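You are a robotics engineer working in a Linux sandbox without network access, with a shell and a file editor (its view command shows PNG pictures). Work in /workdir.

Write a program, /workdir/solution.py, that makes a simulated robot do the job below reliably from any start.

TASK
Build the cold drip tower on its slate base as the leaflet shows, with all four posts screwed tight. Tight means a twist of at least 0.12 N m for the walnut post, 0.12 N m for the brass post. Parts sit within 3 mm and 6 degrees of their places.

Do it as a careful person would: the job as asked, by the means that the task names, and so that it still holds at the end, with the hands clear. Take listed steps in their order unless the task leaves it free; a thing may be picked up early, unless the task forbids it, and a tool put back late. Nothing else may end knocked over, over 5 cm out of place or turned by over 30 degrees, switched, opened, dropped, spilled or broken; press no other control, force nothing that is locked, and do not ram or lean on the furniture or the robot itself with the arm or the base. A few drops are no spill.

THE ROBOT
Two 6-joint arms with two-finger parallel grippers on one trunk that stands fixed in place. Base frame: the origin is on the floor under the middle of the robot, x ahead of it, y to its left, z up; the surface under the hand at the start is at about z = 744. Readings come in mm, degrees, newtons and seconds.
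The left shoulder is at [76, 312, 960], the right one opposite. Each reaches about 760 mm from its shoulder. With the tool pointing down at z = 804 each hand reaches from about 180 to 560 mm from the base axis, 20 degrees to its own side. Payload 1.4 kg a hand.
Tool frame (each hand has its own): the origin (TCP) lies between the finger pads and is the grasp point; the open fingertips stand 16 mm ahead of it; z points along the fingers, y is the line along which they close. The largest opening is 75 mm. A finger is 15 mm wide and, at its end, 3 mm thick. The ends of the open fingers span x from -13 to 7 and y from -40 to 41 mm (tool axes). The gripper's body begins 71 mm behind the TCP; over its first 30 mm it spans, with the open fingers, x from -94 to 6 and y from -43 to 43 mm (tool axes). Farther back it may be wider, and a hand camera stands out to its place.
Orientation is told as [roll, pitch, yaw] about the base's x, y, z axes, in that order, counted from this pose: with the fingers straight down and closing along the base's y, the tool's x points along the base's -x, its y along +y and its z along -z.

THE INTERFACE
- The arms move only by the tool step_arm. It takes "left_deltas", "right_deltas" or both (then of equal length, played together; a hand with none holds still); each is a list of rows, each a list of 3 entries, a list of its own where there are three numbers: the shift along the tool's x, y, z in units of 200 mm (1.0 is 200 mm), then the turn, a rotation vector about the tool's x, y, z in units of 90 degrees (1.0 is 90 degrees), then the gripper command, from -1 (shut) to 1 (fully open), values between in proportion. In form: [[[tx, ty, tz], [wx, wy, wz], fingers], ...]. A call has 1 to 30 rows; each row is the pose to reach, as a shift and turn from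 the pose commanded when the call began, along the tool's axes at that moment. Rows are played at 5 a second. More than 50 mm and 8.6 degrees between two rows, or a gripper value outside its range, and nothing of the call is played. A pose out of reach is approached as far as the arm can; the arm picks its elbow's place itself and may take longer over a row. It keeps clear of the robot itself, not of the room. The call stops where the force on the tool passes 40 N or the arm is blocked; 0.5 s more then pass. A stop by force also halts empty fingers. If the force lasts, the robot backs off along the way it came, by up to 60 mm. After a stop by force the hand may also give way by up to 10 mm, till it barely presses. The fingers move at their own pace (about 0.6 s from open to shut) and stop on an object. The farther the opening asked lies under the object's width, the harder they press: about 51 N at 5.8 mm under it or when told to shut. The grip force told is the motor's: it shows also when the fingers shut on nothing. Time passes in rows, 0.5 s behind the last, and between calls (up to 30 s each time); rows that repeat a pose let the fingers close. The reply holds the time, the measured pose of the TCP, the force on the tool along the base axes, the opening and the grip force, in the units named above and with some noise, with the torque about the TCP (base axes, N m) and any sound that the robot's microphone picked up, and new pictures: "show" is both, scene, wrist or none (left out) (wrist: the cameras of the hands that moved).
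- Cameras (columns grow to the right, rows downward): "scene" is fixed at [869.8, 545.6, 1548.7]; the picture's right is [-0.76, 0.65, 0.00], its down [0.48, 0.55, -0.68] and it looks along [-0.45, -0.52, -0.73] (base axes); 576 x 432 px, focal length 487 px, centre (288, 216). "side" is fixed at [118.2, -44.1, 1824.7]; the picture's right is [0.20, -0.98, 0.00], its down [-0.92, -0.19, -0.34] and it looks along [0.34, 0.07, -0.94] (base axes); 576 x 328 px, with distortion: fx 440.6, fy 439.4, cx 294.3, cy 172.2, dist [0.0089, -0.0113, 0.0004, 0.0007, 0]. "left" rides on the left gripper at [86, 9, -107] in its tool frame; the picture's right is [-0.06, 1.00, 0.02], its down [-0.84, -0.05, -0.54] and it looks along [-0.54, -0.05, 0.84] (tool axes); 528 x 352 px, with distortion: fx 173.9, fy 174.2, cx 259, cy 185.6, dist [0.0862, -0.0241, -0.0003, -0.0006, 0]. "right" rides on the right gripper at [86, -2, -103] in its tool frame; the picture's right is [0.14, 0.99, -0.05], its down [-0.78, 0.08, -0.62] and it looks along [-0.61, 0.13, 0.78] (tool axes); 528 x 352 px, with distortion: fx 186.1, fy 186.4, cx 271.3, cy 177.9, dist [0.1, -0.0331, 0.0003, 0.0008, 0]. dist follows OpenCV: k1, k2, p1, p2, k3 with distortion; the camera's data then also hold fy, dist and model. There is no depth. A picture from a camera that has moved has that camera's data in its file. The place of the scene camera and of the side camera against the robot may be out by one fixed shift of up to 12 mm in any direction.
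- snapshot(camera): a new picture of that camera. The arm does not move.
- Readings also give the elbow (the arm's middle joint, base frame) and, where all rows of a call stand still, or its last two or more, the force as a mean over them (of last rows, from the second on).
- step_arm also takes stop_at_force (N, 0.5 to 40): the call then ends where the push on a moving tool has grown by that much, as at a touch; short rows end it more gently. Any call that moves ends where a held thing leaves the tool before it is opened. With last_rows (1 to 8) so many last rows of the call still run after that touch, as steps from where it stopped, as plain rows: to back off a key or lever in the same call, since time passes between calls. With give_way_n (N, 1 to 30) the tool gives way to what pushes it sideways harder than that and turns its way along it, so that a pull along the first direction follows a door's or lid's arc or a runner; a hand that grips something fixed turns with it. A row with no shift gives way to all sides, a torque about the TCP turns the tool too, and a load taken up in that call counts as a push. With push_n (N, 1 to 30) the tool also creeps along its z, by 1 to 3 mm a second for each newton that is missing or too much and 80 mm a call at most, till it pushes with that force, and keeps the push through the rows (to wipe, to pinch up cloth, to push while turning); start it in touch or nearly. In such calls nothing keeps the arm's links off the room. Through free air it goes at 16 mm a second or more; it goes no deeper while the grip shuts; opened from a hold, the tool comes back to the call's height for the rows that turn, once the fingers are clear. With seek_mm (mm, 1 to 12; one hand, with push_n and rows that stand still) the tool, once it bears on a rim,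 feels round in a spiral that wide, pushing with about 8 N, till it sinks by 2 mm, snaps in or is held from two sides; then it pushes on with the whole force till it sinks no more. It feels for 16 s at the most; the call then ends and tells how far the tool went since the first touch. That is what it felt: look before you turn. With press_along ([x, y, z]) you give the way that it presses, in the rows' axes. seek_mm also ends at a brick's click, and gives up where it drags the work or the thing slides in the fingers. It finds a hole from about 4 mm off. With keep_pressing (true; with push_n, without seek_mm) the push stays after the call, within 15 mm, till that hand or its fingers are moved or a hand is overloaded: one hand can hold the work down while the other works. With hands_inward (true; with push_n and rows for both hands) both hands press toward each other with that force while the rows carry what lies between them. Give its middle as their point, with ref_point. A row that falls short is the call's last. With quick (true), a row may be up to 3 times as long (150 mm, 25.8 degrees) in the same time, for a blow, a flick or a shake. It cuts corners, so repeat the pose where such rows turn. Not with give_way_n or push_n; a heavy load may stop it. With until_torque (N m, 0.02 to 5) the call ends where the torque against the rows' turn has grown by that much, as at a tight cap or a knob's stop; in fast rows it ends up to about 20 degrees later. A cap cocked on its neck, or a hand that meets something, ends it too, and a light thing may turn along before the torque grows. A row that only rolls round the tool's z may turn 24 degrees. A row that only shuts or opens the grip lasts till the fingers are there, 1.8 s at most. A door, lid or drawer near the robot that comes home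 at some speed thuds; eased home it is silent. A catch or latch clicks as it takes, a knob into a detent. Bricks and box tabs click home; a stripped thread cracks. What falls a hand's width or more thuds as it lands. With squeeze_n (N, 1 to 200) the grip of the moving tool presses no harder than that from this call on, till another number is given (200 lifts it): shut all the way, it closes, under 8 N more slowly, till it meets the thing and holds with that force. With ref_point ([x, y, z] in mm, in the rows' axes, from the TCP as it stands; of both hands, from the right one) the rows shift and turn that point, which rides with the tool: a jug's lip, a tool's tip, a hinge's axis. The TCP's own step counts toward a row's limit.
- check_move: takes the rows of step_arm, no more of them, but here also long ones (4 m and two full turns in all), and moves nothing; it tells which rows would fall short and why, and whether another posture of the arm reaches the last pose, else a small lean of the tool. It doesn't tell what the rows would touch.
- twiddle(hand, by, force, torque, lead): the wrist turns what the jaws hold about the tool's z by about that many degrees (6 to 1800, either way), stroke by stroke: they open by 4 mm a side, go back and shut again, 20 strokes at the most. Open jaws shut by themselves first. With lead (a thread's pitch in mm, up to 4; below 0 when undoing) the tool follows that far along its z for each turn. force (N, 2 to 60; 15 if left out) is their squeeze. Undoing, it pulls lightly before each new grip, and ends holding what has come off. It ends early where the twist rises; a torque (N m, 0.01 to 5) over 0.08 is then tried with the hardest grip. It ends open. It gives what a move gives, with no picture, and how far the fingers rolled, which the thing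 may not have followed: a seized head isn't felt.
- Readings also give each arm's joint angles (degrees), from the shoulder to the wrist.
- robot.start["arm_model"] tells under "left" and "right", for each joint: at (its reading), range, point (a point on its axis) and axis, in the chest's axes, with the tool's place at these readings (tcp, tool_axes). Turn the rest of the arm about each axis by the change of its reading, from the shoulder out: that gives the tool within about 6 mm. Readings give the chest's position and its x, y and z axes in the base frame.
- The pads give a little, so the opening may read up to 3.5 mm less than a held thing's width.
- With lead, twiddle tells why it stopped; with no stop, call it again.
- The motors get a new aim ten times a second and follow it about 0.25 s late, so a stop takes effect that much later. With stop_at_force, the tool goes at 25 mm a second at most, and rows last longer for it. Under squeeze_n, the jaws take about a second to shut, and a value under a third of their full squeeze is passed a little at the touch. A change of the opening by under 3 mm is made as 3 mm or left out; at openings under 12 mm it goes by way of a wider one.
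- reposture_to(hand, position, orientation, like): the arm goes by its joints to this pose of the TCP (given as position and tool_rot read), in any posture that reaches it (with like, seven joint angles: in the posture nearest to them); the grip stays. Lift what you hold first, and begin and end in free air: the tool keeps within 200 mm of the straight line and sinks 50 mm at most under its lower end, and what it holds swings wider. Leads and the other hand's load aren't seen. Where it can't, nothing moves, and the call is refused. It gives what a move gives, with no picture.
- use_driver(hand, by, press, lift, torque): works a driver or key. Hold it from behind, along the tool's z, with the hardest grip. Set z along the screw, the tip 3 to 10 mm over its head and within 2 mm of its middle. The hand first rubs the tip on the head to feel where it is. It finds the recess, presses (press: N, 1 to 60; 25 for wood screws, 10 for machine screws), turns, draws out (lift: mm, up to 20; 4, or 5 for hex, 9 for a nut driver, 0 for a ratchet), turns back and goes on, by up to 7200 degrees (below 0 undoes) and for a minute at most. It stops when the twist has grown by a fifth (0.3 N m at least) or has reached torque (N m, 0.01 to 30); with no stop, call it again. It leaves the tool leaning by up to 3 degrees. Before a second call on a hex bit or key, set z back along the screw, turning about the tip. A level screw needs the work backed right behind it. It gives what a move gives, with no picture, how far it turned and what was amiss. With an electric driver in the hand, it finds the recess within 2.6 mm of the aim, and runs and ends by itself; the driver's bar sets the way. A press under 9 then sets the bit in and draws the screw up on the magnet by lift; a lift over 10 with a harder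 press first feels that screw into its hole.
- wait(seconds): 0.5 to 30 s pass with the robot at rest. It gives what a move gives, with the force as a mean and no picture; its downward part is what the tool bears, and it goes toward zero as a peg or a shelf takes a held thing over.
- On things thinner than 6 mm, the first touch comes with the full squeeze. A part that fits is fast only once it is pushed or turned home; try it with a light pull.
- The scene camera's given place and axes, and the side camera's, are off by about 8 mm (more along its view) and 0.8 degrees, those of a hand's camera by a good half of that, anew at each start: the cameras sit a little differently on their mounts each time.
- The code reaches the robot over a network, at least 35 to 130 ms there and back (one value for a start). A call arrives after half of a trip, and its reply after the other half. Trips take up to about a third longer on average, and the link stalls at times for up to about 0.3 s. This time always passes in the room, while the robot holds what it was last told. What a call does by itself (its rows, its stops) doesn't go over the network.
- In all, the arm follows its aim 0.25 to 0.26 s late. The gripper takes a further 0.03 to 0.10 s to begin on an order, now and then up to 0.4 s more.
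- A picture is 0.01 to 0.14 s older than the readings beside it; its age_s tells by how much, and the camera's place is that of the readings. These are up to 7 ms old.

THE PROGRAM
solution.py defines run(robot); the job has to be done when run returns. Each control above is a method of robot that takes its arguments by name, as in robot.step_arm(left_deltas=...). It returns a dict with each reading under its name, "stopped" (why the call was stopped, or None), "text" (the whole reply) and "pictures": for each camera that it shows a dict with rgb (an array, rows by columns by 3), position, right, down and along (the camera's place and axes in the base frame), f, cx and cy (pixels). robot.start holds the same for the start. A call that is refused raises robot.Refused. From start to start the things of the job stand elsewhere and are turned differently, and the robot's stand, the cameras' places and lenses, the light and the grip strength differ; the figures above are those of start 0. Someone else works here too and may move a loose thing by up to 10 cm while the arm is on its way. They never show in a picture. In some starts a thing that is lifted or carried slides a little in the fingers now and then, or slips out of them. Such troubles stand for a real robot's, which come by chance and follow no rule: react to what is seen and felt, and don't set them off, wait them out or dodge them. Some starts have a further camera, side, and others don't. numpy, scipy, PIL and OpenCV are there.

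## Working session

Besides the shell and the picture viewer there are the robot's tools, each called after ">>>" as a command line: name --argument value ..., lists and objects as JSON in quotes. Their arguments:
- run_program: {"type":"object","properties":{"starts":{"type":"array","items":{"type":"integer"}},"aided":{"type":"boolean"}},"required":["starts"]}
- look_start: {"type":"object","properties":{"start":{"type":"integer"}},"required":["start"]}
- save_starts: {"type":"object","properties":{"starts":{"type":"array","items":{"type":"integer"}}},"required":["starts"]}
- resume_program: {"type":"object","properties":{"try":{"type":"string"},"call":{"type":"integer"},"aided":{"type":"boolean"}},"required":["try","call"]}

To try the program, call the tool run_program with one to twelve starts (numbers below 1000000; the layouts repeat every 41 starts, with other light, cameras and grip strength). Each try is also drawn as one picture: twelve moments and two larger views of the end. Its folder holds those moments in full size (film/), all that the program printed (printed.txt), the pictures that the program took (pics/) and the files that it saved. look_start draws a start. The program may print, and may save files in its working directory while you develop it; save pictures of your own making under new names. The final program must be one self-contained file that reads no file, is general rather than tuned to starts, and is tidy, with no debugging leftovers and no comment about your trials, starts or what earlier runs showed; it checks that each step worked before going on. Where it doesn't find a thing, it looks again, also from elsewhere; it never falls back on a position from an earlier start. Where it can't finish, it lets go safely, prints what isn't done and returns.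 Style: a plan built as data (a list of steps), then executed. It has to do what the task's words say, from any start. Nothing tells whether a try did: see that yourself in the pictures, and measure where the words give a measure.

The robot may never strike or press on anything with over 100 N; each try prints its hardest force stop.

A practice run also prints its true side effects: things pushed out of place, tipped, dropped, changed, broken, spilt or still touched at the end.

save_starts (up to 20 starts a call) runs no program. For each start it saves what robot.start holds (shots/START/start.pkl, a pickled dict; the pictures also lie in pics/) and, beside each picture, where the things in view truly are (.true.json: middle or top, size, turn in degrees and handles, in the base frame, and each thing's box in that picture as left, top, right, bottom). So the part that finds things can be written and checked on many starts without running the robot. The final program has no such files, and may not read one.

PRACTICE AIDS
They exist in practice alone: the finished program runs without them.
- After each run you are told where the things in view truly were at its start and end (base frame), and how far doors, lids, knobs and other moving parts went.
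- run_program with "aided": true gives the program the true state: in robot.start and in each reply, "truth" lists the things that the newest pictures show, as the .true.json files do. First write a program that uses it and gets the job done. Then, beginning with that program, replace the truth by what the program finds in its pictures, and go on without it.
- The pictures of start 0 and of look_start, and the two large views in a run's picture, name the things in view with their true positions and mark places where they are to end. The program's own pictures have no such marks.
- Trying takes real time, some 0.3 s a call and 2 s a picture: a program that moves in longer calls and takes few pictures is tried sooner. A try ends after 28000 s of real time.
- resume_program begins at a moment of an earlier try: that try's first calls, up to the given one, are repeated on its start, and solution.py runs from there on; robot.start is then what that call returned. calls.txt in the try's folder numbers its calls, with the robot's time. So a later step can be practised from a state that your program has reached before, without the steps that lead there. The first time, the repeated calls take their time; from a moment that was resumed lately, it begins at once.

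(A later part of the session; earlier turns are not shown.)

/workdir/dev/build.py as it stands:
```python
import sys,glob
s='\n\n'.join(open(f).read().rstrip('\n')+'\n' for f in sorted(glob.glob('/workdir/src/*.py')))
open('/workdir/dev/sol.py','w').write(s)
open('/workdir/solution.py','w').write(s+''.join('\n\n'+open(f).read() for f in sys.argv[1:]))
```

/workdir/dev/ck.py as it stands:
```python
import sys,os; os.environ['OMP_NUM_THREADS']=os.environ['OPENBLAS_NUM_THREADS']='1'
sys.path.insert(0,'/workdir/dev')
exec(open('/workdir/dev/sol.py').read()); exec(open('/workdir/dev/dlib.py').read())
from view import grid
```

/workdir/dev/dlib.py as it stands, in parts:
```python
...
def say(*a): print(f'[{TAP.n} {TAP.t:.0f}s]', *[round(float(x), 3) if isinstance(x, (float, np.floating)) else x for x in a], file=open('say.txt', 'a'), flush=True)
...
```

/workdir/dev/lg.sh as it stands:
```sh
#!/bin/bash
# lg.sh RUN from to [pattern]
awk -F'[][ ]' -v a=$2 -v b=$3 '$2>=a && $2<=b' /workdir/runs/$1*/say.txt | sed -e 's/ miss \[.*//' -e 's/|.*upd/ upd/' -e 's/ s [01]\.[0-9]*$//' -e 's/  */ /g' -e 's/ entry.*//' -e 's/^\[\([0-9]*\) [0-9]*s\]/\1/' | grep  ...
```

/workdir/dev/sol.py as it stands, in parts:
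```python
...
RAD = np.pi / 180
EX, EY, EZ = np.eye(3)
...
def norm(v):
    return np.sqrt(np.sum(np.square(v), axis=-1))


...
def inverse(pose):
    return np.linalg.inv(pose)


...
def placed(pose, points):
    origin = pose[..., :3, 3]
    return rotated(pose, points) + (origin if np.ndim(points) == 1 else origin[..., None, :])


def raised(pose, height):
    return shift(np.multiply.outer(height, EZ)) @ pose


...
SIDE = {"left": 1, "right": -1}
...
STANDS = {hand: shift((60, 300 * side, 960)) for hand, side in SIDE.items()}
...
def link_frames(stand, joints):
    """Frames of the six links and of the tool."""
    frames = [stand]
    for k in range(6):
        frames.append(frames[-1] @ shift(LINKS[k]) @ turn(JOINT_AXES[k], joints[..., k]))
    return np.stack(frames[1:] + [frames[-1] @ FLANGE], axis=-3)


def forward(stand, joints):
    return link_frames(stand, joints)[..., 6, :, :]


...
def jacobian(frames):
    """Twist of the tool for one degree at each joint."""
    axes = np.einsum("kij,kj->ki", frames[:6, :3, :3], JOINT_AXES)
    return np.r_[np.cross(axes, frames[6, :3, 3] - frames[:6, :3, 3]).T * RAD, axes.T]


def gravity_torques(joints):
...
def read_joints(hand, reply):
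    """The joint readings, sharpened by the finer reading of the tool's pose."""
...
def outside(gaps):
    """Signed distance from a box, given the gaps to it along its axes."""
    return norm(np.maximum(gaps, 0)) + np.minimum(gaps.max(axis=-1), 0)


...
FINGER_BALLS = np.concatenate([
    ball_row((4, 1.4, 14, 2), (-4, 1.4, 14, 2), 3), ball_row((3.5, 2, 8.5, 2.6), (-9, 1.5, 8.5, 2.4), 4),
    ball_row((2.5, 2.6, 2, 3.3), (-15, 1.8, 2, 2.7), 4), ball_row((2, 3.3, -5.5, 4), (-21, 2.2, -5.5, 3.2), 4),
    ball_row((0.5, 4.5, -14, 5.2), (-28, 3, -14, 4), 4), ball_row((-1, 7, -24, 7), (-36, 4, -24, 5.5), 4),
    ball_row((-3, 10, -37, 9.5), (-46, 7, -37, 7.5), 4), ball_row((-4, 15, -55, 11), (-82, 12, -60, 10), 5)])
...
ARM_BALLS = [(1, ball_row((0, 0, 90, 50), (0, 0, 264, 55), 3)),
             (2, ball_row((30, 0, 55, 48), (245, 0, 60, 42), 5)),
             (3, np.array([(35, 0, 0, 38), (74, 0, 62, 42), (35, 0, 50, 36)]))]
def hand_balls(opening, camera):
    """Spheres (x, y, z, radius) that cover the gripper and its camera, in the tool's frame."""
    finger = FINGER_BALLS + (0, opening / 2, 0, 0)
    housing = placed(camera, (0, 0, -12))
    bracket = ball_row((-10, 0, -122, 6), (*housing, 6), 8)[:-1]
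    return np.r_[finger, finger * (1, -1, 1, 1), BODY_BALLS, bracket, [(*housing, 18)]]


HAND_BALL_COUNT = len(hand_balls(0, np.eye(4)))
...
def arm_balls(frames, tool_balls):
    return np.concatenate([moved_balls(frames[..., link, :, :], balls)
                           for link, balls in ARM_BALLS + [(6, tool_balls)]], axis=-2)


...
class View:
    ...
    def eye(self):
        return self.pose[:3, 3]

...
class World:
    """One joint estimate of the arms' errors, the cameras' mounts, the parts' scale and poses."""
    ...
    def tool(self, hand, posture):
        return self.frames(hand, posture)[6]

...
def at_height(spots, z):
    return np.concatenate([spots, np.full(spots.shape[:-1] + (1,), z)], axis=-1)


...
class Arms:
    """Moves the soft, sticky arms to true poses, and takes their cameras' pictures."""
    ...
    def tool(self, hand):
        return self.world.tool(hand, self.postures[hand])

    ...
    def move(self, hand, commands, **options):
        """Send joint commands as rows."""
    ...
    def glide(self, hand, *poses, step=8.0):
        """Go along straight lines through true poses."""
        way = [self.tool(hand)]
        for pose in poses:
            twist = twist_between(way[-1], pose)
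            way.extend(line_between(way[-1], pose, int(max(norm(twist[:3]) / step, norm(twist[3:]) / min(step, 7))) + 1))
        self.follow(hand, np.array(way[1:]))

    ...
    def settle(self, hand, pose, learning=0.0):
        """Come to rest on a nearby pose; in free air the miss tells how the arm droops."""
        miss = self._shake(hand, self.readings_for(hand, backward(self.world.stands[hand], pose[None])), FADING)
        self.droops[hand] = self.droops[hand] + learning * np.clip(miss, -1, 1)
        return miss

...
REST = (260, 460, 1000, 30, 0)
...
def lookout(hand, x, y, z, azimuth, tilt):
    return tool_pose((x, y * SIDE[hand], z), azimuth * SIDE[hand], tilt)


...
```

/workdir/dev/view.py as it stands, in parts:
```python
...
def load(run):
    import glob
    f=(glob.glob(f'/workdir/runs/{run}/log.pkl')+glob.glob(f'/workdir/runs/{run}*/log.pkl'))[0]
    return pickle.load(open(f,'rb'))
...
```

```bash
cd /workdir/dev; grep -A3 PID /tmp/top.txt | head -8 | cut -c1-90; cat > t21.py <<'E'
from ck import *
import re
def fr(q): return np.array([.35,.35,.3,.7,.84,.9])+np.array([0,.11,.11,.3,.6,0])*np.abs(gravity_torques(q))
D=[pickle.load(open(f,'rb')) for f in sorted(glob.glob('/workdir/runs/018_*/x.pkl'))]
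sg=np.array([1,1,-1,1,-1,1.])
from collections import defaultdict
G=defaultdict(lambda:defaultdict(list)); Ld={}
for i,(h,m,_,out) in enumerate(D):
    for tag,k,q,c,r in out: G[tag][i,k].append(r-c); Ld[i,k]=q
keys=list(Ld); load=np.array([gravity_torques(Ld[k]) for k in keys]); F=np.array([fr(Ld[k]) for k in keys])
print('load range',load.min(0),load.max(0))
for a in (1.1,1.4,1.8):
    W=np.array([(G['const',a,-1][k][0]-G['const',a,1][k][0])/2*sg for k in keys]); print('wobble',a,W.mean(0),W.std(0),'hi load',W[np.abs(load[:,1])>8].mean(0))
for tag in G:
    if tag[0]=='fade':
        M=np.array([G[tag][k] for k in keys]); J=np.array([jacobian(link_frames(np.eye(4),Ld[k])) for k in keys]); X=np.einsum('nij,nkj->nki',J,M-M.mean(1,keepdims=True))*1.22
        X0=np.einsum('nij,nkj->nki',J,M-M.mean((0,1)))
        print(tag,'mean',M.mean((0,1)),'between',M.mean(1).std(0),'within',np.sqrt(M.var(1,ddof=1).mean(0)),'xy/z rms within',np.sqrt((X[...,:2]**2).sum(-1).mean()).round(2),X[...,2].std().round(2),'total',np.sqrt((X0[...,:2]**2).sum(-1).mean()).round(2),X0[...,2].std().round(2))
M=np.array([G['fade',1.7,.9,20][k] for k in keys]).mean(1)
for j in range(1,6): print(j,np.polyfit(load[:,j],M[:,j],1),np.corrcoef(load[:,j],M[:,j])[0,1].round(2),'per start',np.array([np.mean([M[n,j] for n,k in enumerate(keys) if k[0]==i]) for i in range(12)]))
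print(D[0][2][0][1][:500]); print(set(re.sub(r'[\d.]+','',x) for d in D for q,t in d[2] for x in re.findall(r'\(([^;)]*)',t)))
E
python3 t21.py
```

```text
  PID USER      PR  NI    VIRT    RES    SHR S  %CPU  %MEM     TIME+ COMMAND
    1 root      10 -10   71608  18456  10124 S   0.0   0.5   0:41.52 process_a+
    2 root      20   0       0      0      0 S   0.0   0.0   0:00.00 kthreadd
    3 root      20   0       0      0      0 S   0.0   0.0   0:00.00 pool_work+
--
  PID USER      PR  NI    VIRT    RES    SHR S  %CPU  %MEM     TIME+ COMMAND
  444 root      20   0   30696  24112   5628 S   4.9   0.6   1:25.91 python3.13
 5571 root      20   0       0      0      0 I   4.9   0.0   0:00.04 kworker/0+
load range [ 0.   -0.67  4.87 -0.13 -0.41 -0.  ] [ 0.   11.45  6.67  1.66  0.56  0.  ]
wobble 1.1 [0.   0.04 0.04 0.06 0.05 0.06] [0.05 0.08 0.14 0.19 0.08 0.15] hi load [0.   0.04 0.1  0.06 0.04 0.04]
wobble 1.4 [0.02 0.12 0.11 0.17 0.17 0.15] [0.05 0.13 0.21 0.19 0.1  0.14] hi load [0.02 0.1  0.09 0.13 0.19 0.18]
wobble 1.8 [0.02 0.57 0.43 0.38 0.39 0.38] [0.05 0.27 0.24 0.2  0.11 0.16] hi load [0.01 0.76 0.49 0.38 0.37 0.36]
('fade', 2.2, 0.6, 12) mean [ 0.03  0.21  0.18  0.03 -0.01 -0.01] between [0.07 0.15 0.2  0.2  0.11 0.14] within [0.08 0.14 0.18 0.23 0.1  0.19] xy/z rms within 0.76 0.88 total 0.87 1.2
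('fade', 1.7, 0.9, 12) mean [ 0.02  0.15  0.23 -0.    0.01 -0.05] between [0.07 0.13 0.19 0.17 0.1  0.13] within [0.11 0.13 0.18 0.17 0.09 0.12] xy/z rms within 0.89 0.94 total 0.97 1.08
('fade', 1.7, 0.9, 20) mean [ 0.02  0.15  0.23 -0.    0.01 -0.03] between [0.06 0.13 0.16 0.17 0.11 0.1 ] within [0.08 0.12 0.16 0.14 0.09 0.1 ] xy/z rms within 0.69 0.72 total 0.83 0.94
('fade', 1.4, 0.9, 12) mean [ 0.03  0.16  0.2   0.    0.01 -0.03] between [0.08 0.12 0.17 0.17 0.11 0.13] within [0.13 0.13 0.17 0.18 0.1  0.12] xy/z rms within 0.99 1.01 total 1.06 1.18
1 [0.02 0.04] 0.38 per start [0.13 0.15 0.26 0.19 0.06 0.2  0.14 0.22 0.05 0.12 0.17 0.05]
2 [-0.05  0.5 ] -0.12 per start [0.18 0.27 0.17 0.19 0.29 0.21 0.15 0.12 0.3  0.52 0.13 0.18]
3 [ 0.01 -0.01] 0.02 per start [ 0.04 -0.05 -0.02 -0.07 -0.06 -0.03  0.01  0.12 -0.03 -0.22  0.22  0.06]
4 [ 0.32 -0.01] 0.57 per start [-0.1   0.02 -0.05  0.08  0.02 -0.   -0.01  0.03  0.06  0.03 -0.02  0.03]
5 [-6.40e+13 -3.38e-02] -0.04 per start [-0.01 -0.03 -0.02 -0.08 -0.04 -0.1   0.   -0.07 -0.08 -0.03  0.1  -0.05]
left hand would fall short: row 29 (row 29: the arm would meet the robot's body; short by 3.0 mm and 0.0 degrees; no clear posture reaches the last pose from here)
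{"row : the arm would meet the robot's body"}
```

```bash
cd /workdir/dev && cat > t22.py <<'E'
from ck import *
import re
D=[pickle.load(open(f,'rb')) for f in sorted(glob.glob('/workdir/runs/018_*/x.pkl'))]
rows=[]
NF=2*len(FINGER_BALLS); NA=sum(len(b) for _,b in ARM_BALLS)
def feats(h,m,q):
    Fm=link_frames(STANDS[h],q); B=arm_balls(Fm,hand_balls(75,m))[3:]
    beam=outside(np.abs(B[:,:3]-(0,0,825))-(160,430,35))-B[:,3]
    L=placed(inverse(Fm[0]),B[:,:3]); sh=outside(np.c_[norm(L[:,:2]-(20,0))-45,L[:,2]-45])-B[:,3]
    cam=placed(inverse(Fm[0]),(Fm[6]@m)[:3,3])
    return beam.min(),beam.argmin()-(NA-3),sh.min(),sh.argmin()-(NA-3),*cam
ok=[]
for h,m,G,_ in D:
    for q,t in G:
        r=re.findall(r'\(row (\d+): .*?short by ([\d.]+)',t); n=int(r[0][0])-1 if r else len(q)
        if r and n>0:
            step=norm((forward(STANDS[h],q[n])-forward(STANDS[h],q[n-1]))[:3,3]); f=max(0,1-float(r[0][1])/step)
            rows.append(feats(h,m,q[n-1]+(q[n]-q[n-1])*f))
        if n>0: ok+= [feats(h,m,q[k]) for k in range(max(0,n-1),0,-4)]
rows=np.array(rows); ok=np.array(ok); print(len(rows),len(ok),NF,HAND_BALL_COUNT)
b=rows[:,0]<rows[:,2]
for name,R,c in (('beam',rows[b],0),('shoulder',rows[~b],2)):
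    for i in np.unique(R[:,c+1]):
        g=R[R[:,c+1]==i,c]; o=ok[ok[:,c+1]==i,c]; print(name,int(i),len(g),np.percentile(g,[0,25,50,75,100]).round(0),'ok min',o.min().round(0) if len(o) else '')
print(rows[np.minimum(rows[:,0],rows[:,2])>14].round(0)[:30])
E
python3 t22.py
```

```text
440 8276 64 95
beam 0 26 [-1.  2.  4.  5.  6.] ok min -1.0
beam 1 2 [0. 0. 1. 1. 1.] ok min 0.0
beam 2 1 [-1. -1. -1. -1. -1.] ok min -1.0
beam 3 10 [1. 3. 3. 4. 5.] ok min 1.0
beam 7 4 [3. 3. 3. 3. 3.] ok min 3.0
beam 11 6 [1. 2. 4. 4. 5.] ok min 1.0
beam 14 1 [3. 3. 3. 3. 3.] ok min 3.0
beam 15 5 [1. 2. 2. 3. 4.] ok min 1.0
beam 19 10 [1. 3. 3. 4. 6.] ok min 1.0
beam 22 2 [4. 4. 5. 5. 5.] ok min 4.0
beam 23 13 [-1.  3.  4.  5.  7.] ok min -1.0
beam 26 2 [2. 4. 6. 7. 9.] ok min 2.0
beam 27 36 [0. 3. 4. 5. 8.] ok min 0.0
beam 28 1 [5. 5. 5. 5. 5.] ok min 5.0
beam 29 1 [4. 4. 4. 4. 4.] ok min 4.0
beam 31 8 [ 6.  7.  8.  9. 10.] ok min 6.0
beam 32 28 [-1.  1.  4.  5.  6.] ok min -1.0
beam 33 3 [0. 0. 0. 1. 1.] ok min 0.0
beam 34 4 [-0.  0.  1.  2.  3.] ok min -0.0
beam 35 8 [2. 2. 3. 3. 5.] ok min 2.0
beam 39 9 [1. 2. 2. 3. 4.] ok min 1.0
beam 42 1 [1. 1. 1. 1. 1.] ok min 1.0
beam 43 7 [4. 4. 4. 5. 5.] ok min 4.0
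beam 46 2 [2. 3. 3. 3. 3.] ok min 2.0
beam 47 4 [0. 2. 3. 4. 5.] ok min 0.0
beam 50 2 [3. 3. 3. 3. 4.] ok min 3.0
beam 51 8 [1. 2. 2. 3. 4.] ok min 1.0
beam 54 2 [4. 4. 4. 4. 4.] ok min 5.0
beam 55 9 [0. 1. 2. 3. 5.] ok min 0.0
beam 56 1 [7. 7. 7. 7. 7.] ok min 7.0
beam 58 1 [5. 5. 5. 5. 5.] ok min 5.0
beam 59 37 [1. 3. 4. 6. 8.] ok min 1.0
beam 60 1 [5. 5. 5. 5. 5.] ok min 5.0
beam 61 2 [6. 6. 6. 6. 6.] ok min 6.0
beam 62 4 [5. 5. 6. 7. 8.] ok min 5.0
beam 63 11 [ 4.  7.  7.  9. 12.] ok min 3.0
beam 78 1 [3. 3. 3. 3. 3.] ok min 3.0
beam 79 3 [1. 1. 1. 2. 3.] ok min 1.0
beam 91 1 [2. 2. 2. 2. 2.] ok min 2.0
beam 94 64 [-16. -10.  -4.   2.   9.] ok min -16.0
shoulder 0 1 [3. 3. 3. 3. 3.] ok min -1.0
shoulder 23 2 [-9. -7. -4. -1.  2.] ok min -9.0
shoulder 27 13 [-4. -0.  5.  7.  8.] ok min -4.0
shoulder 29 1 [6. 6. 6. 6. 6.] ok min 4.0
shoulder 30 1 [4. 4. 4. 4. 4.] ok min 4.0
shoulder 31 2 [2. 2. 2. 2. 3.] ok min 2.0
shoulder 32 2 [-1.  0.  2.  3.  4.] ok min -1.0
shoulder 55 1 [-6. -6. -6. -6. -6.] ok min -6.0
shoulder 59 11 [-0.  2.  4.  5.  8.] ok min -9.0
shoulder 61 2 [5. 5. 6. 6. 6.] ok min 5.0
shoulder 78 2 [-8. -4. -1.  3.  7.] ok min -8.0
shoulder 94 61 [-25. -12.  -5.   1.  29.] ok min -25.0
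[[47.  0. 14. 94. 41. 37. 68.]
 [65.  0. 29. 94. 27.  4. 83.]]
```

```bash
cd /workdir/dev && cat > t23.py <<'E'
from ck import *
import re
from scipy.optimize import least_squares
D=[pickle.load(open(f,'rb')) for f in sorted(glob.glob('/workdir/runs/018_*/x.pkl'))]
Q=[];M=[];St=[];hit=[]
for h,m,G,_ in D:
    print(h,m[:3,3].round(),end=' ')
    for q,t in G:
        r=re.findall(r'\(row (\d+): .*?short by ([\d.]+)',t); n=int(r[0][0])-1 if r else len(q)
        if r and n>0:
            step=norm((forward(STANDS[h],q[n])-forward(STANDS[h],q[n-1]))[:3,3]); f=max(0,1-float(r[0][1])/step)
            Q.append(q[n-1]+(q[n]-q[n-1])*f);M.append(m);St.append(STANDS[h]);hit.append(1)
        for k in list(range(n-1,0,-4))[:3]: Q.append(q[k]);M.append(m);St.append(STANDS[h]);hit.append(0)
Q,M,St,hit=map(np.array,(Q,M,St,hit)); Fm=link_frames(St,Q); B0=arm_balls(Fm,hand_balls(75,np.eye(4))[:-8])[:,3:]
I0,I1=inverse(Fm[:,0]),inverse(Fm[:,1])
def gap(p,mode):
    c=placed(Fm[:,6]@M,p[:3]) if mode else placed(Fm[:,6],p[:3]); B=np.concatenate([B0,at_height(c,p[3])[:,None]],1)
    beam=outside(np.abs(B[...,:3]-(0,0,825))-(160,430,35))
    L=placed(I0,B[...,:3]); sh=outside(np.stack([norm(L[...,:2]-(p[4],0))-p[5],L[...,2]-p[6]],-1))
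    L=placed(I1,B[...,:3]); up=norm(L-np.clip(L[...,2:],0,264)*EZ)-p[7]
    return (np.minimum(beam,np.minimum(sh,up))-B[...,3])
for mode,p in ((1,[0,0,-12,18]),(0,[92,0,-115,18])):
    r=least_squares(lambda p:np.where(hit,gap(p,mode).min(1)-4,np.minimum(gap(p,mode).min(1)-4,0)),p+[20,45,45,40],loss='soft_l1',f_scale=3)
    g=gap(r.x,mode); cam=g.argmin(1)==g.shape[1]-1; g=g.min(1); print('\n',mode,r.x,r.cost.round(),np.percentile(g[(hit>0)&cam],[0,5,50,95,100]),np.percentile(g[(hit>0)&~cam],[0,5,50,95,100]))
E
python3 t23.py
cat > x5.py <<'E'
np.set_printoptions(precision=2,suppress=True)
def run(robot):
    w=World(robot.start); A=Arms(robot,w)
    for h in SIDE: w.stands[h]=STANDS[h]
    for h in sorted(SIDE,key=lambda h:-A.tool(h)[2,3]):
        t=A.tool(h); A.glide(h,raised(t,max(0,960-t[2,3])),lookout(h,*REST),step=30)
    for h in SIDE:
        A.glide(h,lookout(h,260,200,930,0,0),step=30); print('before',A.settle(h,A.tool(h)),A.settle(h,A.tool(h)))
        try: A.glide(h,lookout(h,140,280,900,0,0),step=40)
        except Failed as f: print(f,A.reply[h+'_position'])
        A.glide(h,lookout(h,300,200,930,0,0),step=30); print('adrift',A.settle(h,A.tool(h)),A.settle(h,A.tool(h)))
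        o=A.reply; r=robot.reposture_to(hand=h,position=o[h+'_position'],orientation=o[h+'_tool_rot'],like=o[h+'_joint angles'])
        print(r['time']-o['time'],o[h+'_position'],r[h+'_position'],r['stopped'],[l for l in r['text'].split('\n') if not l.startswith(('left_','right_','time','chest'))])
        A.commands[h]=read_joints(h,o); print('after',A.settle(h,A.tool(h)),A.settle(h,A.tool(h)))
        t=A.reply['time']; A.openings[h]=0; A.move(h,[A.commands[h]],squeeze_n=20); print('shut one row',A.reply['time']-t,A.postures[h].opening)
        t=A.reply['time']; A.openings[h]=75; A.move(h,[A.commands[h]]); print('open one row',A.reply['time']-t,A.postures[h].opening)
        A.glide(h,lookout(h,*REST),step=30)
E
python3 build.py x5.py
```

```text
left [  86.   15. -107.] right [  88.   -8. -107.] left [  82.    6. -105.] right [  78.   -5. -103.] left [  84.    7. -102.] right [  84.   -4. -106.] left [  84.    5. -106.] left [  79.   13. -105.] right [  81.  -11. -102.] right [  87.  -11. -106.] left [  78.   15. -101.] left [  79.   14. -105.] 
 1 [ -1.13  16.13 -13.56  16.64  43.84  19.75  42.14 -40.73] 2630.0 [-6.63 -2.55  6.04 17.76 32.84] [-5.36  0.41  4.14  9.03 39.27]

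 0 [  76.5     4.26 -122.9    17.02   42.43   21.45   43.45 -127.52] 2680.0 [-13.33  -2.18   5.    20.83  23.74] [-5.92  0.41  4.03  8.94 38.68]
```

>>> run_program --starts '[3]' --aided true

```text
start 3: the program ran to its end; ended at 74 s after 28 calls; force stops 0; side effects: none; picture: runs/019_start3/film.png
truly, at the start (base frame, mm): slate tower base middle [492.0, -71.0, 755.0], turned 10.0 degrees; cork coaster middle [394.0, -276.0, 754.0], turned 63.0 degrees; glass server middle [592.0, -285.0, 786.0], turned 132.0 degrees; long deck middle [402.0, 170.0, 762.0], turned 98.0 degrees; short deck middle [517.0, 113.0, 756.0], turned -98.0 degrees; black seat ring middle [441.0, 336.0, 758.0], turned 124.0 degrees; brass finial middle [511.0, 210.0, 763.0], turned 131.0 degrees; black seat ring middle [556.0, 298.0, 758.0], turned -86.0 degrees; brass finial middle [518.0, 270.0, 763.0], turned -17.0 degrees; amber grounds glass middle [505.0, -270.0, 784.0], turned -89.0 degrees; white filter middle [361.0, -358.0, 771.0], turned 139.0 degrees; drip spreader middle [479.0, -336.0, 758.0], turned 23.0 degrees; blue water glass middle [548.0, -397.0, 791.0], turned -37.0 degrees; drip nozzle middle [356.0, -424.0, 790.0], turned 31.0 degrees; walnut cover middle [579.0, -517.0, 763.0], turned 160.0 degrees; walnut post middle [620.0, 262.0, 805.0], turned -60.0 degrees
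truly, at the end (base frame, mm): slate tower base middle [492.0, -71.0, 755.0], turned 10.0 degrees; cork coaster middle [394.0, -276.0, 754.0], turned 63.0 degrees; glass server middle [592.0, -285.0, 786.0], turned 132.0 degrees; long deck middle [402.0, 170.0, 762.0], turned 98.0 degrees; short deck middle [517.0, 113.0, 756.0], turned -98.0 degrees; black seat ring middle [441.0, 336.0, 758.0], turned 124.0 degrees; brass finial middle [511.0, 210.0, 763.0], turned 131.0 degrees; black seat ring middle [556.0, 298.0, 758.0], turned -86.0 degrees; brass finial middle [518.0, 270.0, 763.0], turned -17.0 degrees; amber grounds glass middle [505.0, -270.0, 784.0], turned -89.0 degrees; white filter middle [361.0, -358.0, 771.0], turned 139.0 degrees; drip spreader middle [479.0, -336.0, 758.0], turned 23.0 degrees; blue water glass middle [548.0, -397.0, 791.0], turned -37.0 degrees; drip nozzle middle [356.0, -424.0, 790.0], turned 31.0 degrees; walnut cover middle [579.0, -517.0, 763.0], turned 160.0 degrees; walnut post middle [620.0, 262.0, 805.0], turned -60.0 degrees
before [ 0.07  0.02 -0.02 -0.23 -0.02  0.04] [ 0.07 -0.33  0.16 -0.23  0.01  0.08]
the left arm was stopped: out of reach [185.4, 246.6, 913.5]
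adrift [ 0.01 -0.37  1.6  -0.6   0.72  0.7 ] [ 0.09 -0.23  1.31 -0.38  0.66  0.89]
0.8000000000000007 [285.4, 213.8, 915.7] [285.3, 213.8, 915.5] None []
after [ 0.01 -0.01 -0.12 -0.15 -0.05  0.  ] [ 0.12 -0.21  0.08 -0.3   0.    0.15]
shut one row 5.299999999999997 0.0
open one row 1.2000000000000028 75.0
before [-0.06 -0.58  0.05 -0.18  0.12  0.17] [ 0.08 -0.42 -0.04  0.02 -0.07 -0.06]
the right arm was stopped: out of reach [186.6, -249.2, 915.2]
adrift [-0.02 -0.41  1.5  -0.57  0.24 -0.41] [ 0.03 -0.58  1.5  -0.55  0.22 -0.18]
0.8000000000000043 [286.1, -204.5, 918.1] [286.0, -204.6, 918.0] None []
after [-0.14 -0.02  0.19 -0.19 -0.18 -0.03] [ 0.13 -0.2   0.12 -0.19 -0.08  0.12]
shut one row 5.400000000000006 0.0
open one row 1.2999999999999972 75.0
```

```bash
cd /workdir/dev && cat > t24.py <<'E'
exec(open('t23.py').read().split('I0,I1')[0]); print()
for off in ((0,0,-12),(0,10,-12)):
    c=placed(Fm[:,6]@M,off); B=np.concatenate([B0,at_height(c,18)[:,None]],1)
    beam=(outside(np.abs(B[...,:3]-(0,0,825))-(160,430,35))-B[...,3]); rad=norm(B[...,:2]-St[:,None,:2,3])-B[...,3]; rad[:,:8]=999
    i=rad.argmin(1); r=rad.min(1); z=B[np.arange(len(B)),i,2]; cam=i==B.shape[1]-1; sel=(beam.min(1)>13)
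    print('cam beam hits',np.percentile(beam[:,-1][(hit>0)&(beam.argmin(1)==B.shape[1]-1)&(r>75)],[0,10,50,90,100]))
    for lo in range(870,1110,25):
        s=sel&(z>=lo)&(z<lo+25); print(lo,*[f"{n} {k.sum()} {np.percentile(r[k],[10,50,90,100]).round()}" for n,k in (('cam',s&cam&(hit>0)),('other',s&~cam&(hit>0))) if k.any()])
E
python3 t24.py
```

```text
left [  86.   15. -107.] right [  88.   -8. -107.] left [  82.    6. -105.] right [  78.   -5. -103.] left [  84.    7. -102.] right [  84.   -4. -106.] left [  84.    5. -106.] left [  79.   13. -105.] right [  81.  -11. -102.] right [  87.  -11. -106.] left [  78.   15. -101.] left [  79.   14. -105.] 
cam beam hits [-16.39 -13.61  -4.11   5.41   9.19]
870
895 cam 5 [48. 51. 61. 65.]
920 cam 5 [51. 53. 63. 68.] other 3 [63. 68. 71. 71.]
945 cam 12 [55. 61. 70. 71.] other 11 [67. 69. 71. 72.]
970 cam 12 [52. 55. 64. 69.] other 10 [57. 64. 68. 69.]
995 cam 6 [33. 39. 44. 47.] other 2 [47. 50. 52. 52.]
1020 cam 7 [16. 27. 45. 62.]
1045 cam 1 [2. 2. 2. 2.]
1070 cam 1 [47. 47. 47. 47.] other 1 [66. 66. 66. 66.]
1095 cam 1 [23. 23. 23. 23.]
cam beam hits [-6.86 -5.25  0.56  8.22 12.56]
870 cam 1 [55. 55. 55. 55.]
895 cam 5 [49. 54. 76. 82.]
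920 cam 5 [53. 56. 59. 59.] other 3 [63. 68. 71. 71.]
945 cam 11 [57. 66. 71. 75.] other 11 [67. 69. 71. 72.]
970 cam 12 [57. 63. 70. 72.] other 10 [57. 64. 68. 69.]
995 cam 8 [37. 50. 59. 61.] other 2 [47. 50. 52. 52.]
1020 cam 8 [21. 34. 49. 62.]
1045 cam 1 [9. 9. 9. 9.]
1070 cam 1 [48. 48. 48. 48.] other 1 [66. 66. 66. 66.]
1095 cam 1 [28. 28. 28. 28.]
```

```bash
cd /workdir/dev && cat > t25.py <<'E'
from ck import *
import re
D=[pickle.load(open(f,'rb')) for f in sorted(glob.glob('/workdir/runs/018_*/x.pkl'))]
T=sorted({t for d in D for q,t in d[2]},key=len); print(T[0]); print(T[len(T)//2][:400]); print(T[-1][:600])
L=pickle.load(open('/workdir/runs/016_start81/calls.pkl','rb')); step=None; R={}
for l in open('/workdir/runs/016_start81/say.txt'):
    if 'STEP' in l: step=l.split('STEP')[1].strip(); held=False
    if ' grip ' in l: held=True
    m=re.match(r'\[(\d+) .*settle (.) .*miss \[(.*?)\] droop \[(.*?)\]',l)
    if m and held:
        h={'l':'left','r':'right'}[m[2]]; q=read_joints(h,L[int(m[1])-1][2]); J=jacobian(link_frames(np.eye(4),q))
        R.setdefault(step,[]).append(np.r_[np.fromstring(m[3],sep=' ')+np.fromstring(m[4],sep=' '),-J[2]/RAD])
for k,v in R.items(): v=np.array(v); print(k,len(v),v.mean(0)[:6],v.mean(0)[6:].round())
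E
python3 t25.py; ./lg.sh 016_start81 0 2000 'STEP|DONE|plan|sweep' | cut -c1-120 | head -50
```

```text
every row is in reach
left hand would fall short: row 6, 7, 8, 9, 10, 11, 12, 13, 14, 15, 16, 17, 18, 19, 20, 21, 22, 23, 24, 25, 26, 27, 28, 29 (row 6: the arm would meet the robot's body; short by 6.0 mm and 0.0 degrees; no clear posture reaches the last pose from here)
right hand would fall short: row 6, 7, 8, 9, 10, 11, 12, 13, 14, 15, 16, 17, 18, 19, 20, 21, 22, 23, 24, 25, 26, 27, 28, 29 (row 6: the arm would meet the robot's body; short by 5.0 mm and 0.0 degrees; no clear posture reaches the last pose from here; it does with the tool turned by [20.0, 18.0, 14.0] degrees about the base axes)
cork coaster 9 [0.02 0.54 0.04 0.15 0.06 0.05] [  0. 384. 196. -28.   7.   2.]
first walnut post 5 [-0.02  0.51  0.18  0.24  0.09 -0.03] [  0. 519. 345. 105.  -2.  -2.]
second walnut post 10 [ 0.    0.45  0.26  0.23 -0.02 -0.04] [  0. 455. 319.  80.  -8.  -2.]
glass server 8 [ 0.1   0.73  0.08  0.42 -0.01  0.09] [  0. 439. 280.  46.   6.   2.]
long deck 13 [ 0.16 -0.01  0.12 -0.14 -0.    0.04] [  0. 519. 307.  72.  20.   0.]
first brass post 6 [ 0.05  0.57  0.37  0.33 -0.02  0.02] [  0. 482. 338. 104.  -8.  -2.]
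second brass post 5 [-0.03  0.4   0.14  0.57 -0.12  0.03] [  0. 459. 347. 105. -10.  -2.]
lower seat ring 9 [ 0.    0.14  0.19  0.4   0.23 -0.02] [  0. 482. 338. 113.  29.   1.]
amber glass 5 [ 0.03  0.5  -0.13  0.71 -0.12  0.04] [  0. 408. 282.  48.   0.   1.]
white filter 11 [ 0.01 -0.13 -0.37  1.09  0.75  0.29] [  0. 395. 287.  50. -20.  -0.]
54 STEP cork coaster
54 plan cork_coaster [315. 436. 756.] lean 0 left tilt 6 grip 0 merit -18.7 
56 plan cork_coaster [315. 436. 757.] lean 0 left tilt 6 grip 0 merit -18.8 
103 DONE cork coaster 106 s
103 STEP first walnut post
103 plan walnut_post [ 541. -119. 757.] lean 0 right tilt 36 grip 0 merit -8.4 
103 plan walnut_post [ 562. -161. 757.] lean 0 right tilt 36 grip 0 merit -8.8 
106 plan walnut_post [ 541. -118. 757.] lean 0 right tilt 36 grip 0 merit -8.4 
149 sweep left 104 24.0
252 DONE first walnut post 279 s
252 STEP second walnut post
252 plan walnut_post [ 562. -161. 757.] lean 0 right tilt 30 grip 0 merit -7.4 
256 plan walnut_post [ 562. -162. 757.] lean 0 right tilt 30 grip 0 merit -7.4 
314 sweep left 232 0.0
383 DONE second walnut post 258 s
383 STEP glass server
383 plan glass_server [493. 423. 755.] lean 0 left tilt 24 grip 0 merit -7.8 
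397 plan glass_server [493. 422. 755.] lean 1 left tilt 24 grip 0 merit -7.8 
443 DONE glass server 105 s
443 STEP long deck
443 plan long_deck [ 342. -258. 758.] lean 0 left tilt 42 grip 0 merit -10.0 
446 plan long_deck [ 342. -258. 758.] lean 0 left tilt 42 grip 0 merit -10.2 
458 plan long_deck [ 343. -258. 757.] lean 0 left tilt 36 grip 0 merit -10.0 
460 plan long_deck [ 342. -258. 757.] lean 0 left tilt 36 grip 0 merit -7.3 
472 plan long_deck [ 342. -258. 757.] lean 0 left tilt 36 grip 0 merit -7.0 
474 plan long_deck [ 342. -258. 757.] lean 0 right tilt 24 grip 0 merit -10.7 
502 DONE long deck 128 s
502 STEP first brass post
502 plan brass_post [ 531. -299. 757.] lean 0 right tilt 36 grip 0 merit -8.4 
502 plan brass_post [ 551. -252. 757.] lean 0 right tilt 42 grip 0 merit -9.1 
504 plan brass_post [ 530. -299. 757.] lean 0 right tilt 36 grip 0 merit -8.4 
536 sweep left 96 36.0
667 DONE first brass post 302 s
667 STEP second brass post
667 plan brass_post [ 551. -252. 757.] lean 0 right tilt 36 grip 0 merit -8.1 
671 plan brass_post [ 551. -252. 757.] lean 0 right tilt 36 grip 0 merit -8.1 
702 sweep left 104 24.0
805 DONE second brass post 251 s
805 STEP lower seat ring
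805 plan seat_ring [ 325. -101. 757.] lean 0 left tilt 42 grip 2 merit -16.2 
805 plan seat_ring [ 413. -137. 756.] lean 0 left tilt 42 grip 2 merit -16.0 
807 plan seat_ring [ 413. -137. 757.] lean 0 left tilt 42 grip 2 merit -16.0 
848 DONE lower seat ring 82 s
848 STEP amber glass
848 plan amber_glass [404. 468. 757.] lean 0 left tilt 24 grip 0 merit -9.0 
851 plan amber_glass [404. 466. 757.] lean 0 left tilt 24 grip 0 merit -9.1 
885 DONE amber glass 68 s
885 STEP white filter
885 plan white_filter [315. 324. 756.] lean 0 left tilt 24 grip 0 merit -13.8 
888 plan white_filter [315. 324. 756.] lean 0 left tilt 24 grip 0 merit -13.8 
```

```bash
cd /workdir/dev && python3 build.py dlib.py && (time python3 est.py 016_start81 108 150 slack) 2>&1 | cut -c1-190; python3 - <<'E'
import pickle
for r in (43,52,69,81):
    s=pickle.load(open(f'/workdir/runs/016_start{r}/calls.pkl','rb'))
    T={x['name']:x for n,k,o in s[:54] for x in o.get('truth') or []}
    print(r,T['slate tower base'],T['long deck'].get('size'))
E
```

```text
109 r walnut_po=.93 slate_bas=.75 [ 2.2  2.1 -1.3] [-0.  0. -0. -0.  0.  0.]
112 r walnut_po=.95 slate_bas=.82 [ 2.5  2.7 -1.1] [ 0.1 -0.   0.  -0.1  0.1  0. ]
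116 r walnut_po=.97 slate_bas=.79 [ 1.9  2.7 -0.8] [ 0.1  0.  -0.   0.   0.  -0. ]
118 l slate_bas=.83 [0. 0. 0.] [-0.1 -0.  -0.1 -0.1  0.   0. ]
121 rl walnut_po=.96/.84 slate_bas=.91/.84 [-0.   1.3  0.4] [ 0.  -0.1  0.   0.1  0.1 -0.1] [-0.1 -0.  -0.  -0.   0.1  0.1]
124 rl walnut_po=.95/.69 slate_bas=.91/.81 [0.5 0.5 0.4] [-0.  -0.1 -0.  -0.   0.1 -0.1] [-0.  -0.  -0.  -0.   0.   0.1]
127 rl walnut_po=.94/.71 slate_bas=.91/.83 [0.1 1.3 0.8] [ 0.  -0.1 -0.  -0.   0.1 -0.1] [ 0.  -0.  -0.  -0.   0.   0.1]
130 rl walnut_po=.94/.83 slate_bas=.92/.84 [1.2 1.4 0.3] [-0.  -0.  -0.  -0.   0.1 -0. ] [ 0.  -0.  -0.  -0.   0.   0.1]
133 rl walnut_po=.96/.84 slate_bas=.87/.82 [0.9 1.6 0. ] [-0.   0.   0.  -0.1  0.1 -0. ] [ 0.  -0.  -0.   0.   0.   0.1]
136 rl walnut_po=.94/.90 slate_bas=.88/.83 [ 0.6  0.9 -0.2] [-0.   0.   0.   0.   0.1  0. ] [ 0. -0. -0.  0.  0.  0.]
139 rl walnut_po=.94/.90 slate_bas=.90/.84 [ 0.6  0.8 -0.2] [-0.  -0.   0.   0.   0.1 -0. ] [ 0.1 -0.  -0.   0.   0.   0. ]
142 rl walnut_po=.92/.90 slate_bas=.89/.83 [0.7 0.9 0.4] [-0.1 -0.   0.   0.   0.1  0. ] [ 0.1 -0.   0.   0.  -0.   0. ]
145 rl walnut_po=.91/.85 slate_bas=.78/.84 [ 0.6  0.7 -0.3] [-0.   0.1  0.  -0.1  0.1 -0. ] [ 0.1 -0.  -0.   0.   0.   0. ]
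149 rl walnut_po=.91/.82 slate_bas=.83/.84 [ 0.7  1.5 -1.4] [ 0.1  0.1  0.  -0.   0.   0. ] [ 0. -0. -0. -0.  0. -0.]

real	0m38.772s
user	0m37.188s
sys	0m1.466s
43 {'name': 'slate tower base', 'centre': [391.0, -4.0, 760.0], 'size': [185.0, 117.0, 30.0], 'yaw': -78.0, 'tilt': 0, 'foot_top_z': [745.0, 775.0]} [165.0, 56.0, 22.0]
52 {'name': 'slate tower base', 'centre': [376.0, 96.0, 751.0], 'size': [201.0, 127.0, 33.0], 'yaw': 92.0, 'tilt': 0, 'foot_top_z': [735.0, 768.0]} [180.0, 61.0, 24.0]
69 {'name': 'slate tower base', 'centre': [416.0, -78.0, 763.0], 'size': [180.0, 114.0, 29.0], 'yaw': 97.0, 'tilt': 0, 'foot_top_z': [748.0, 777.0]} [161.0, 55.0, 22.0]
81 {'name': 'slate tower base', 'centre': [446.0, 39.0, 762.0], 'size': [204.0, 129.0, 33.0], 'yaw': 170.0, 'tilt': 0, 'foot_top_z': [745.0, 778.0]} [182.0, 62.0, 25.0]
```

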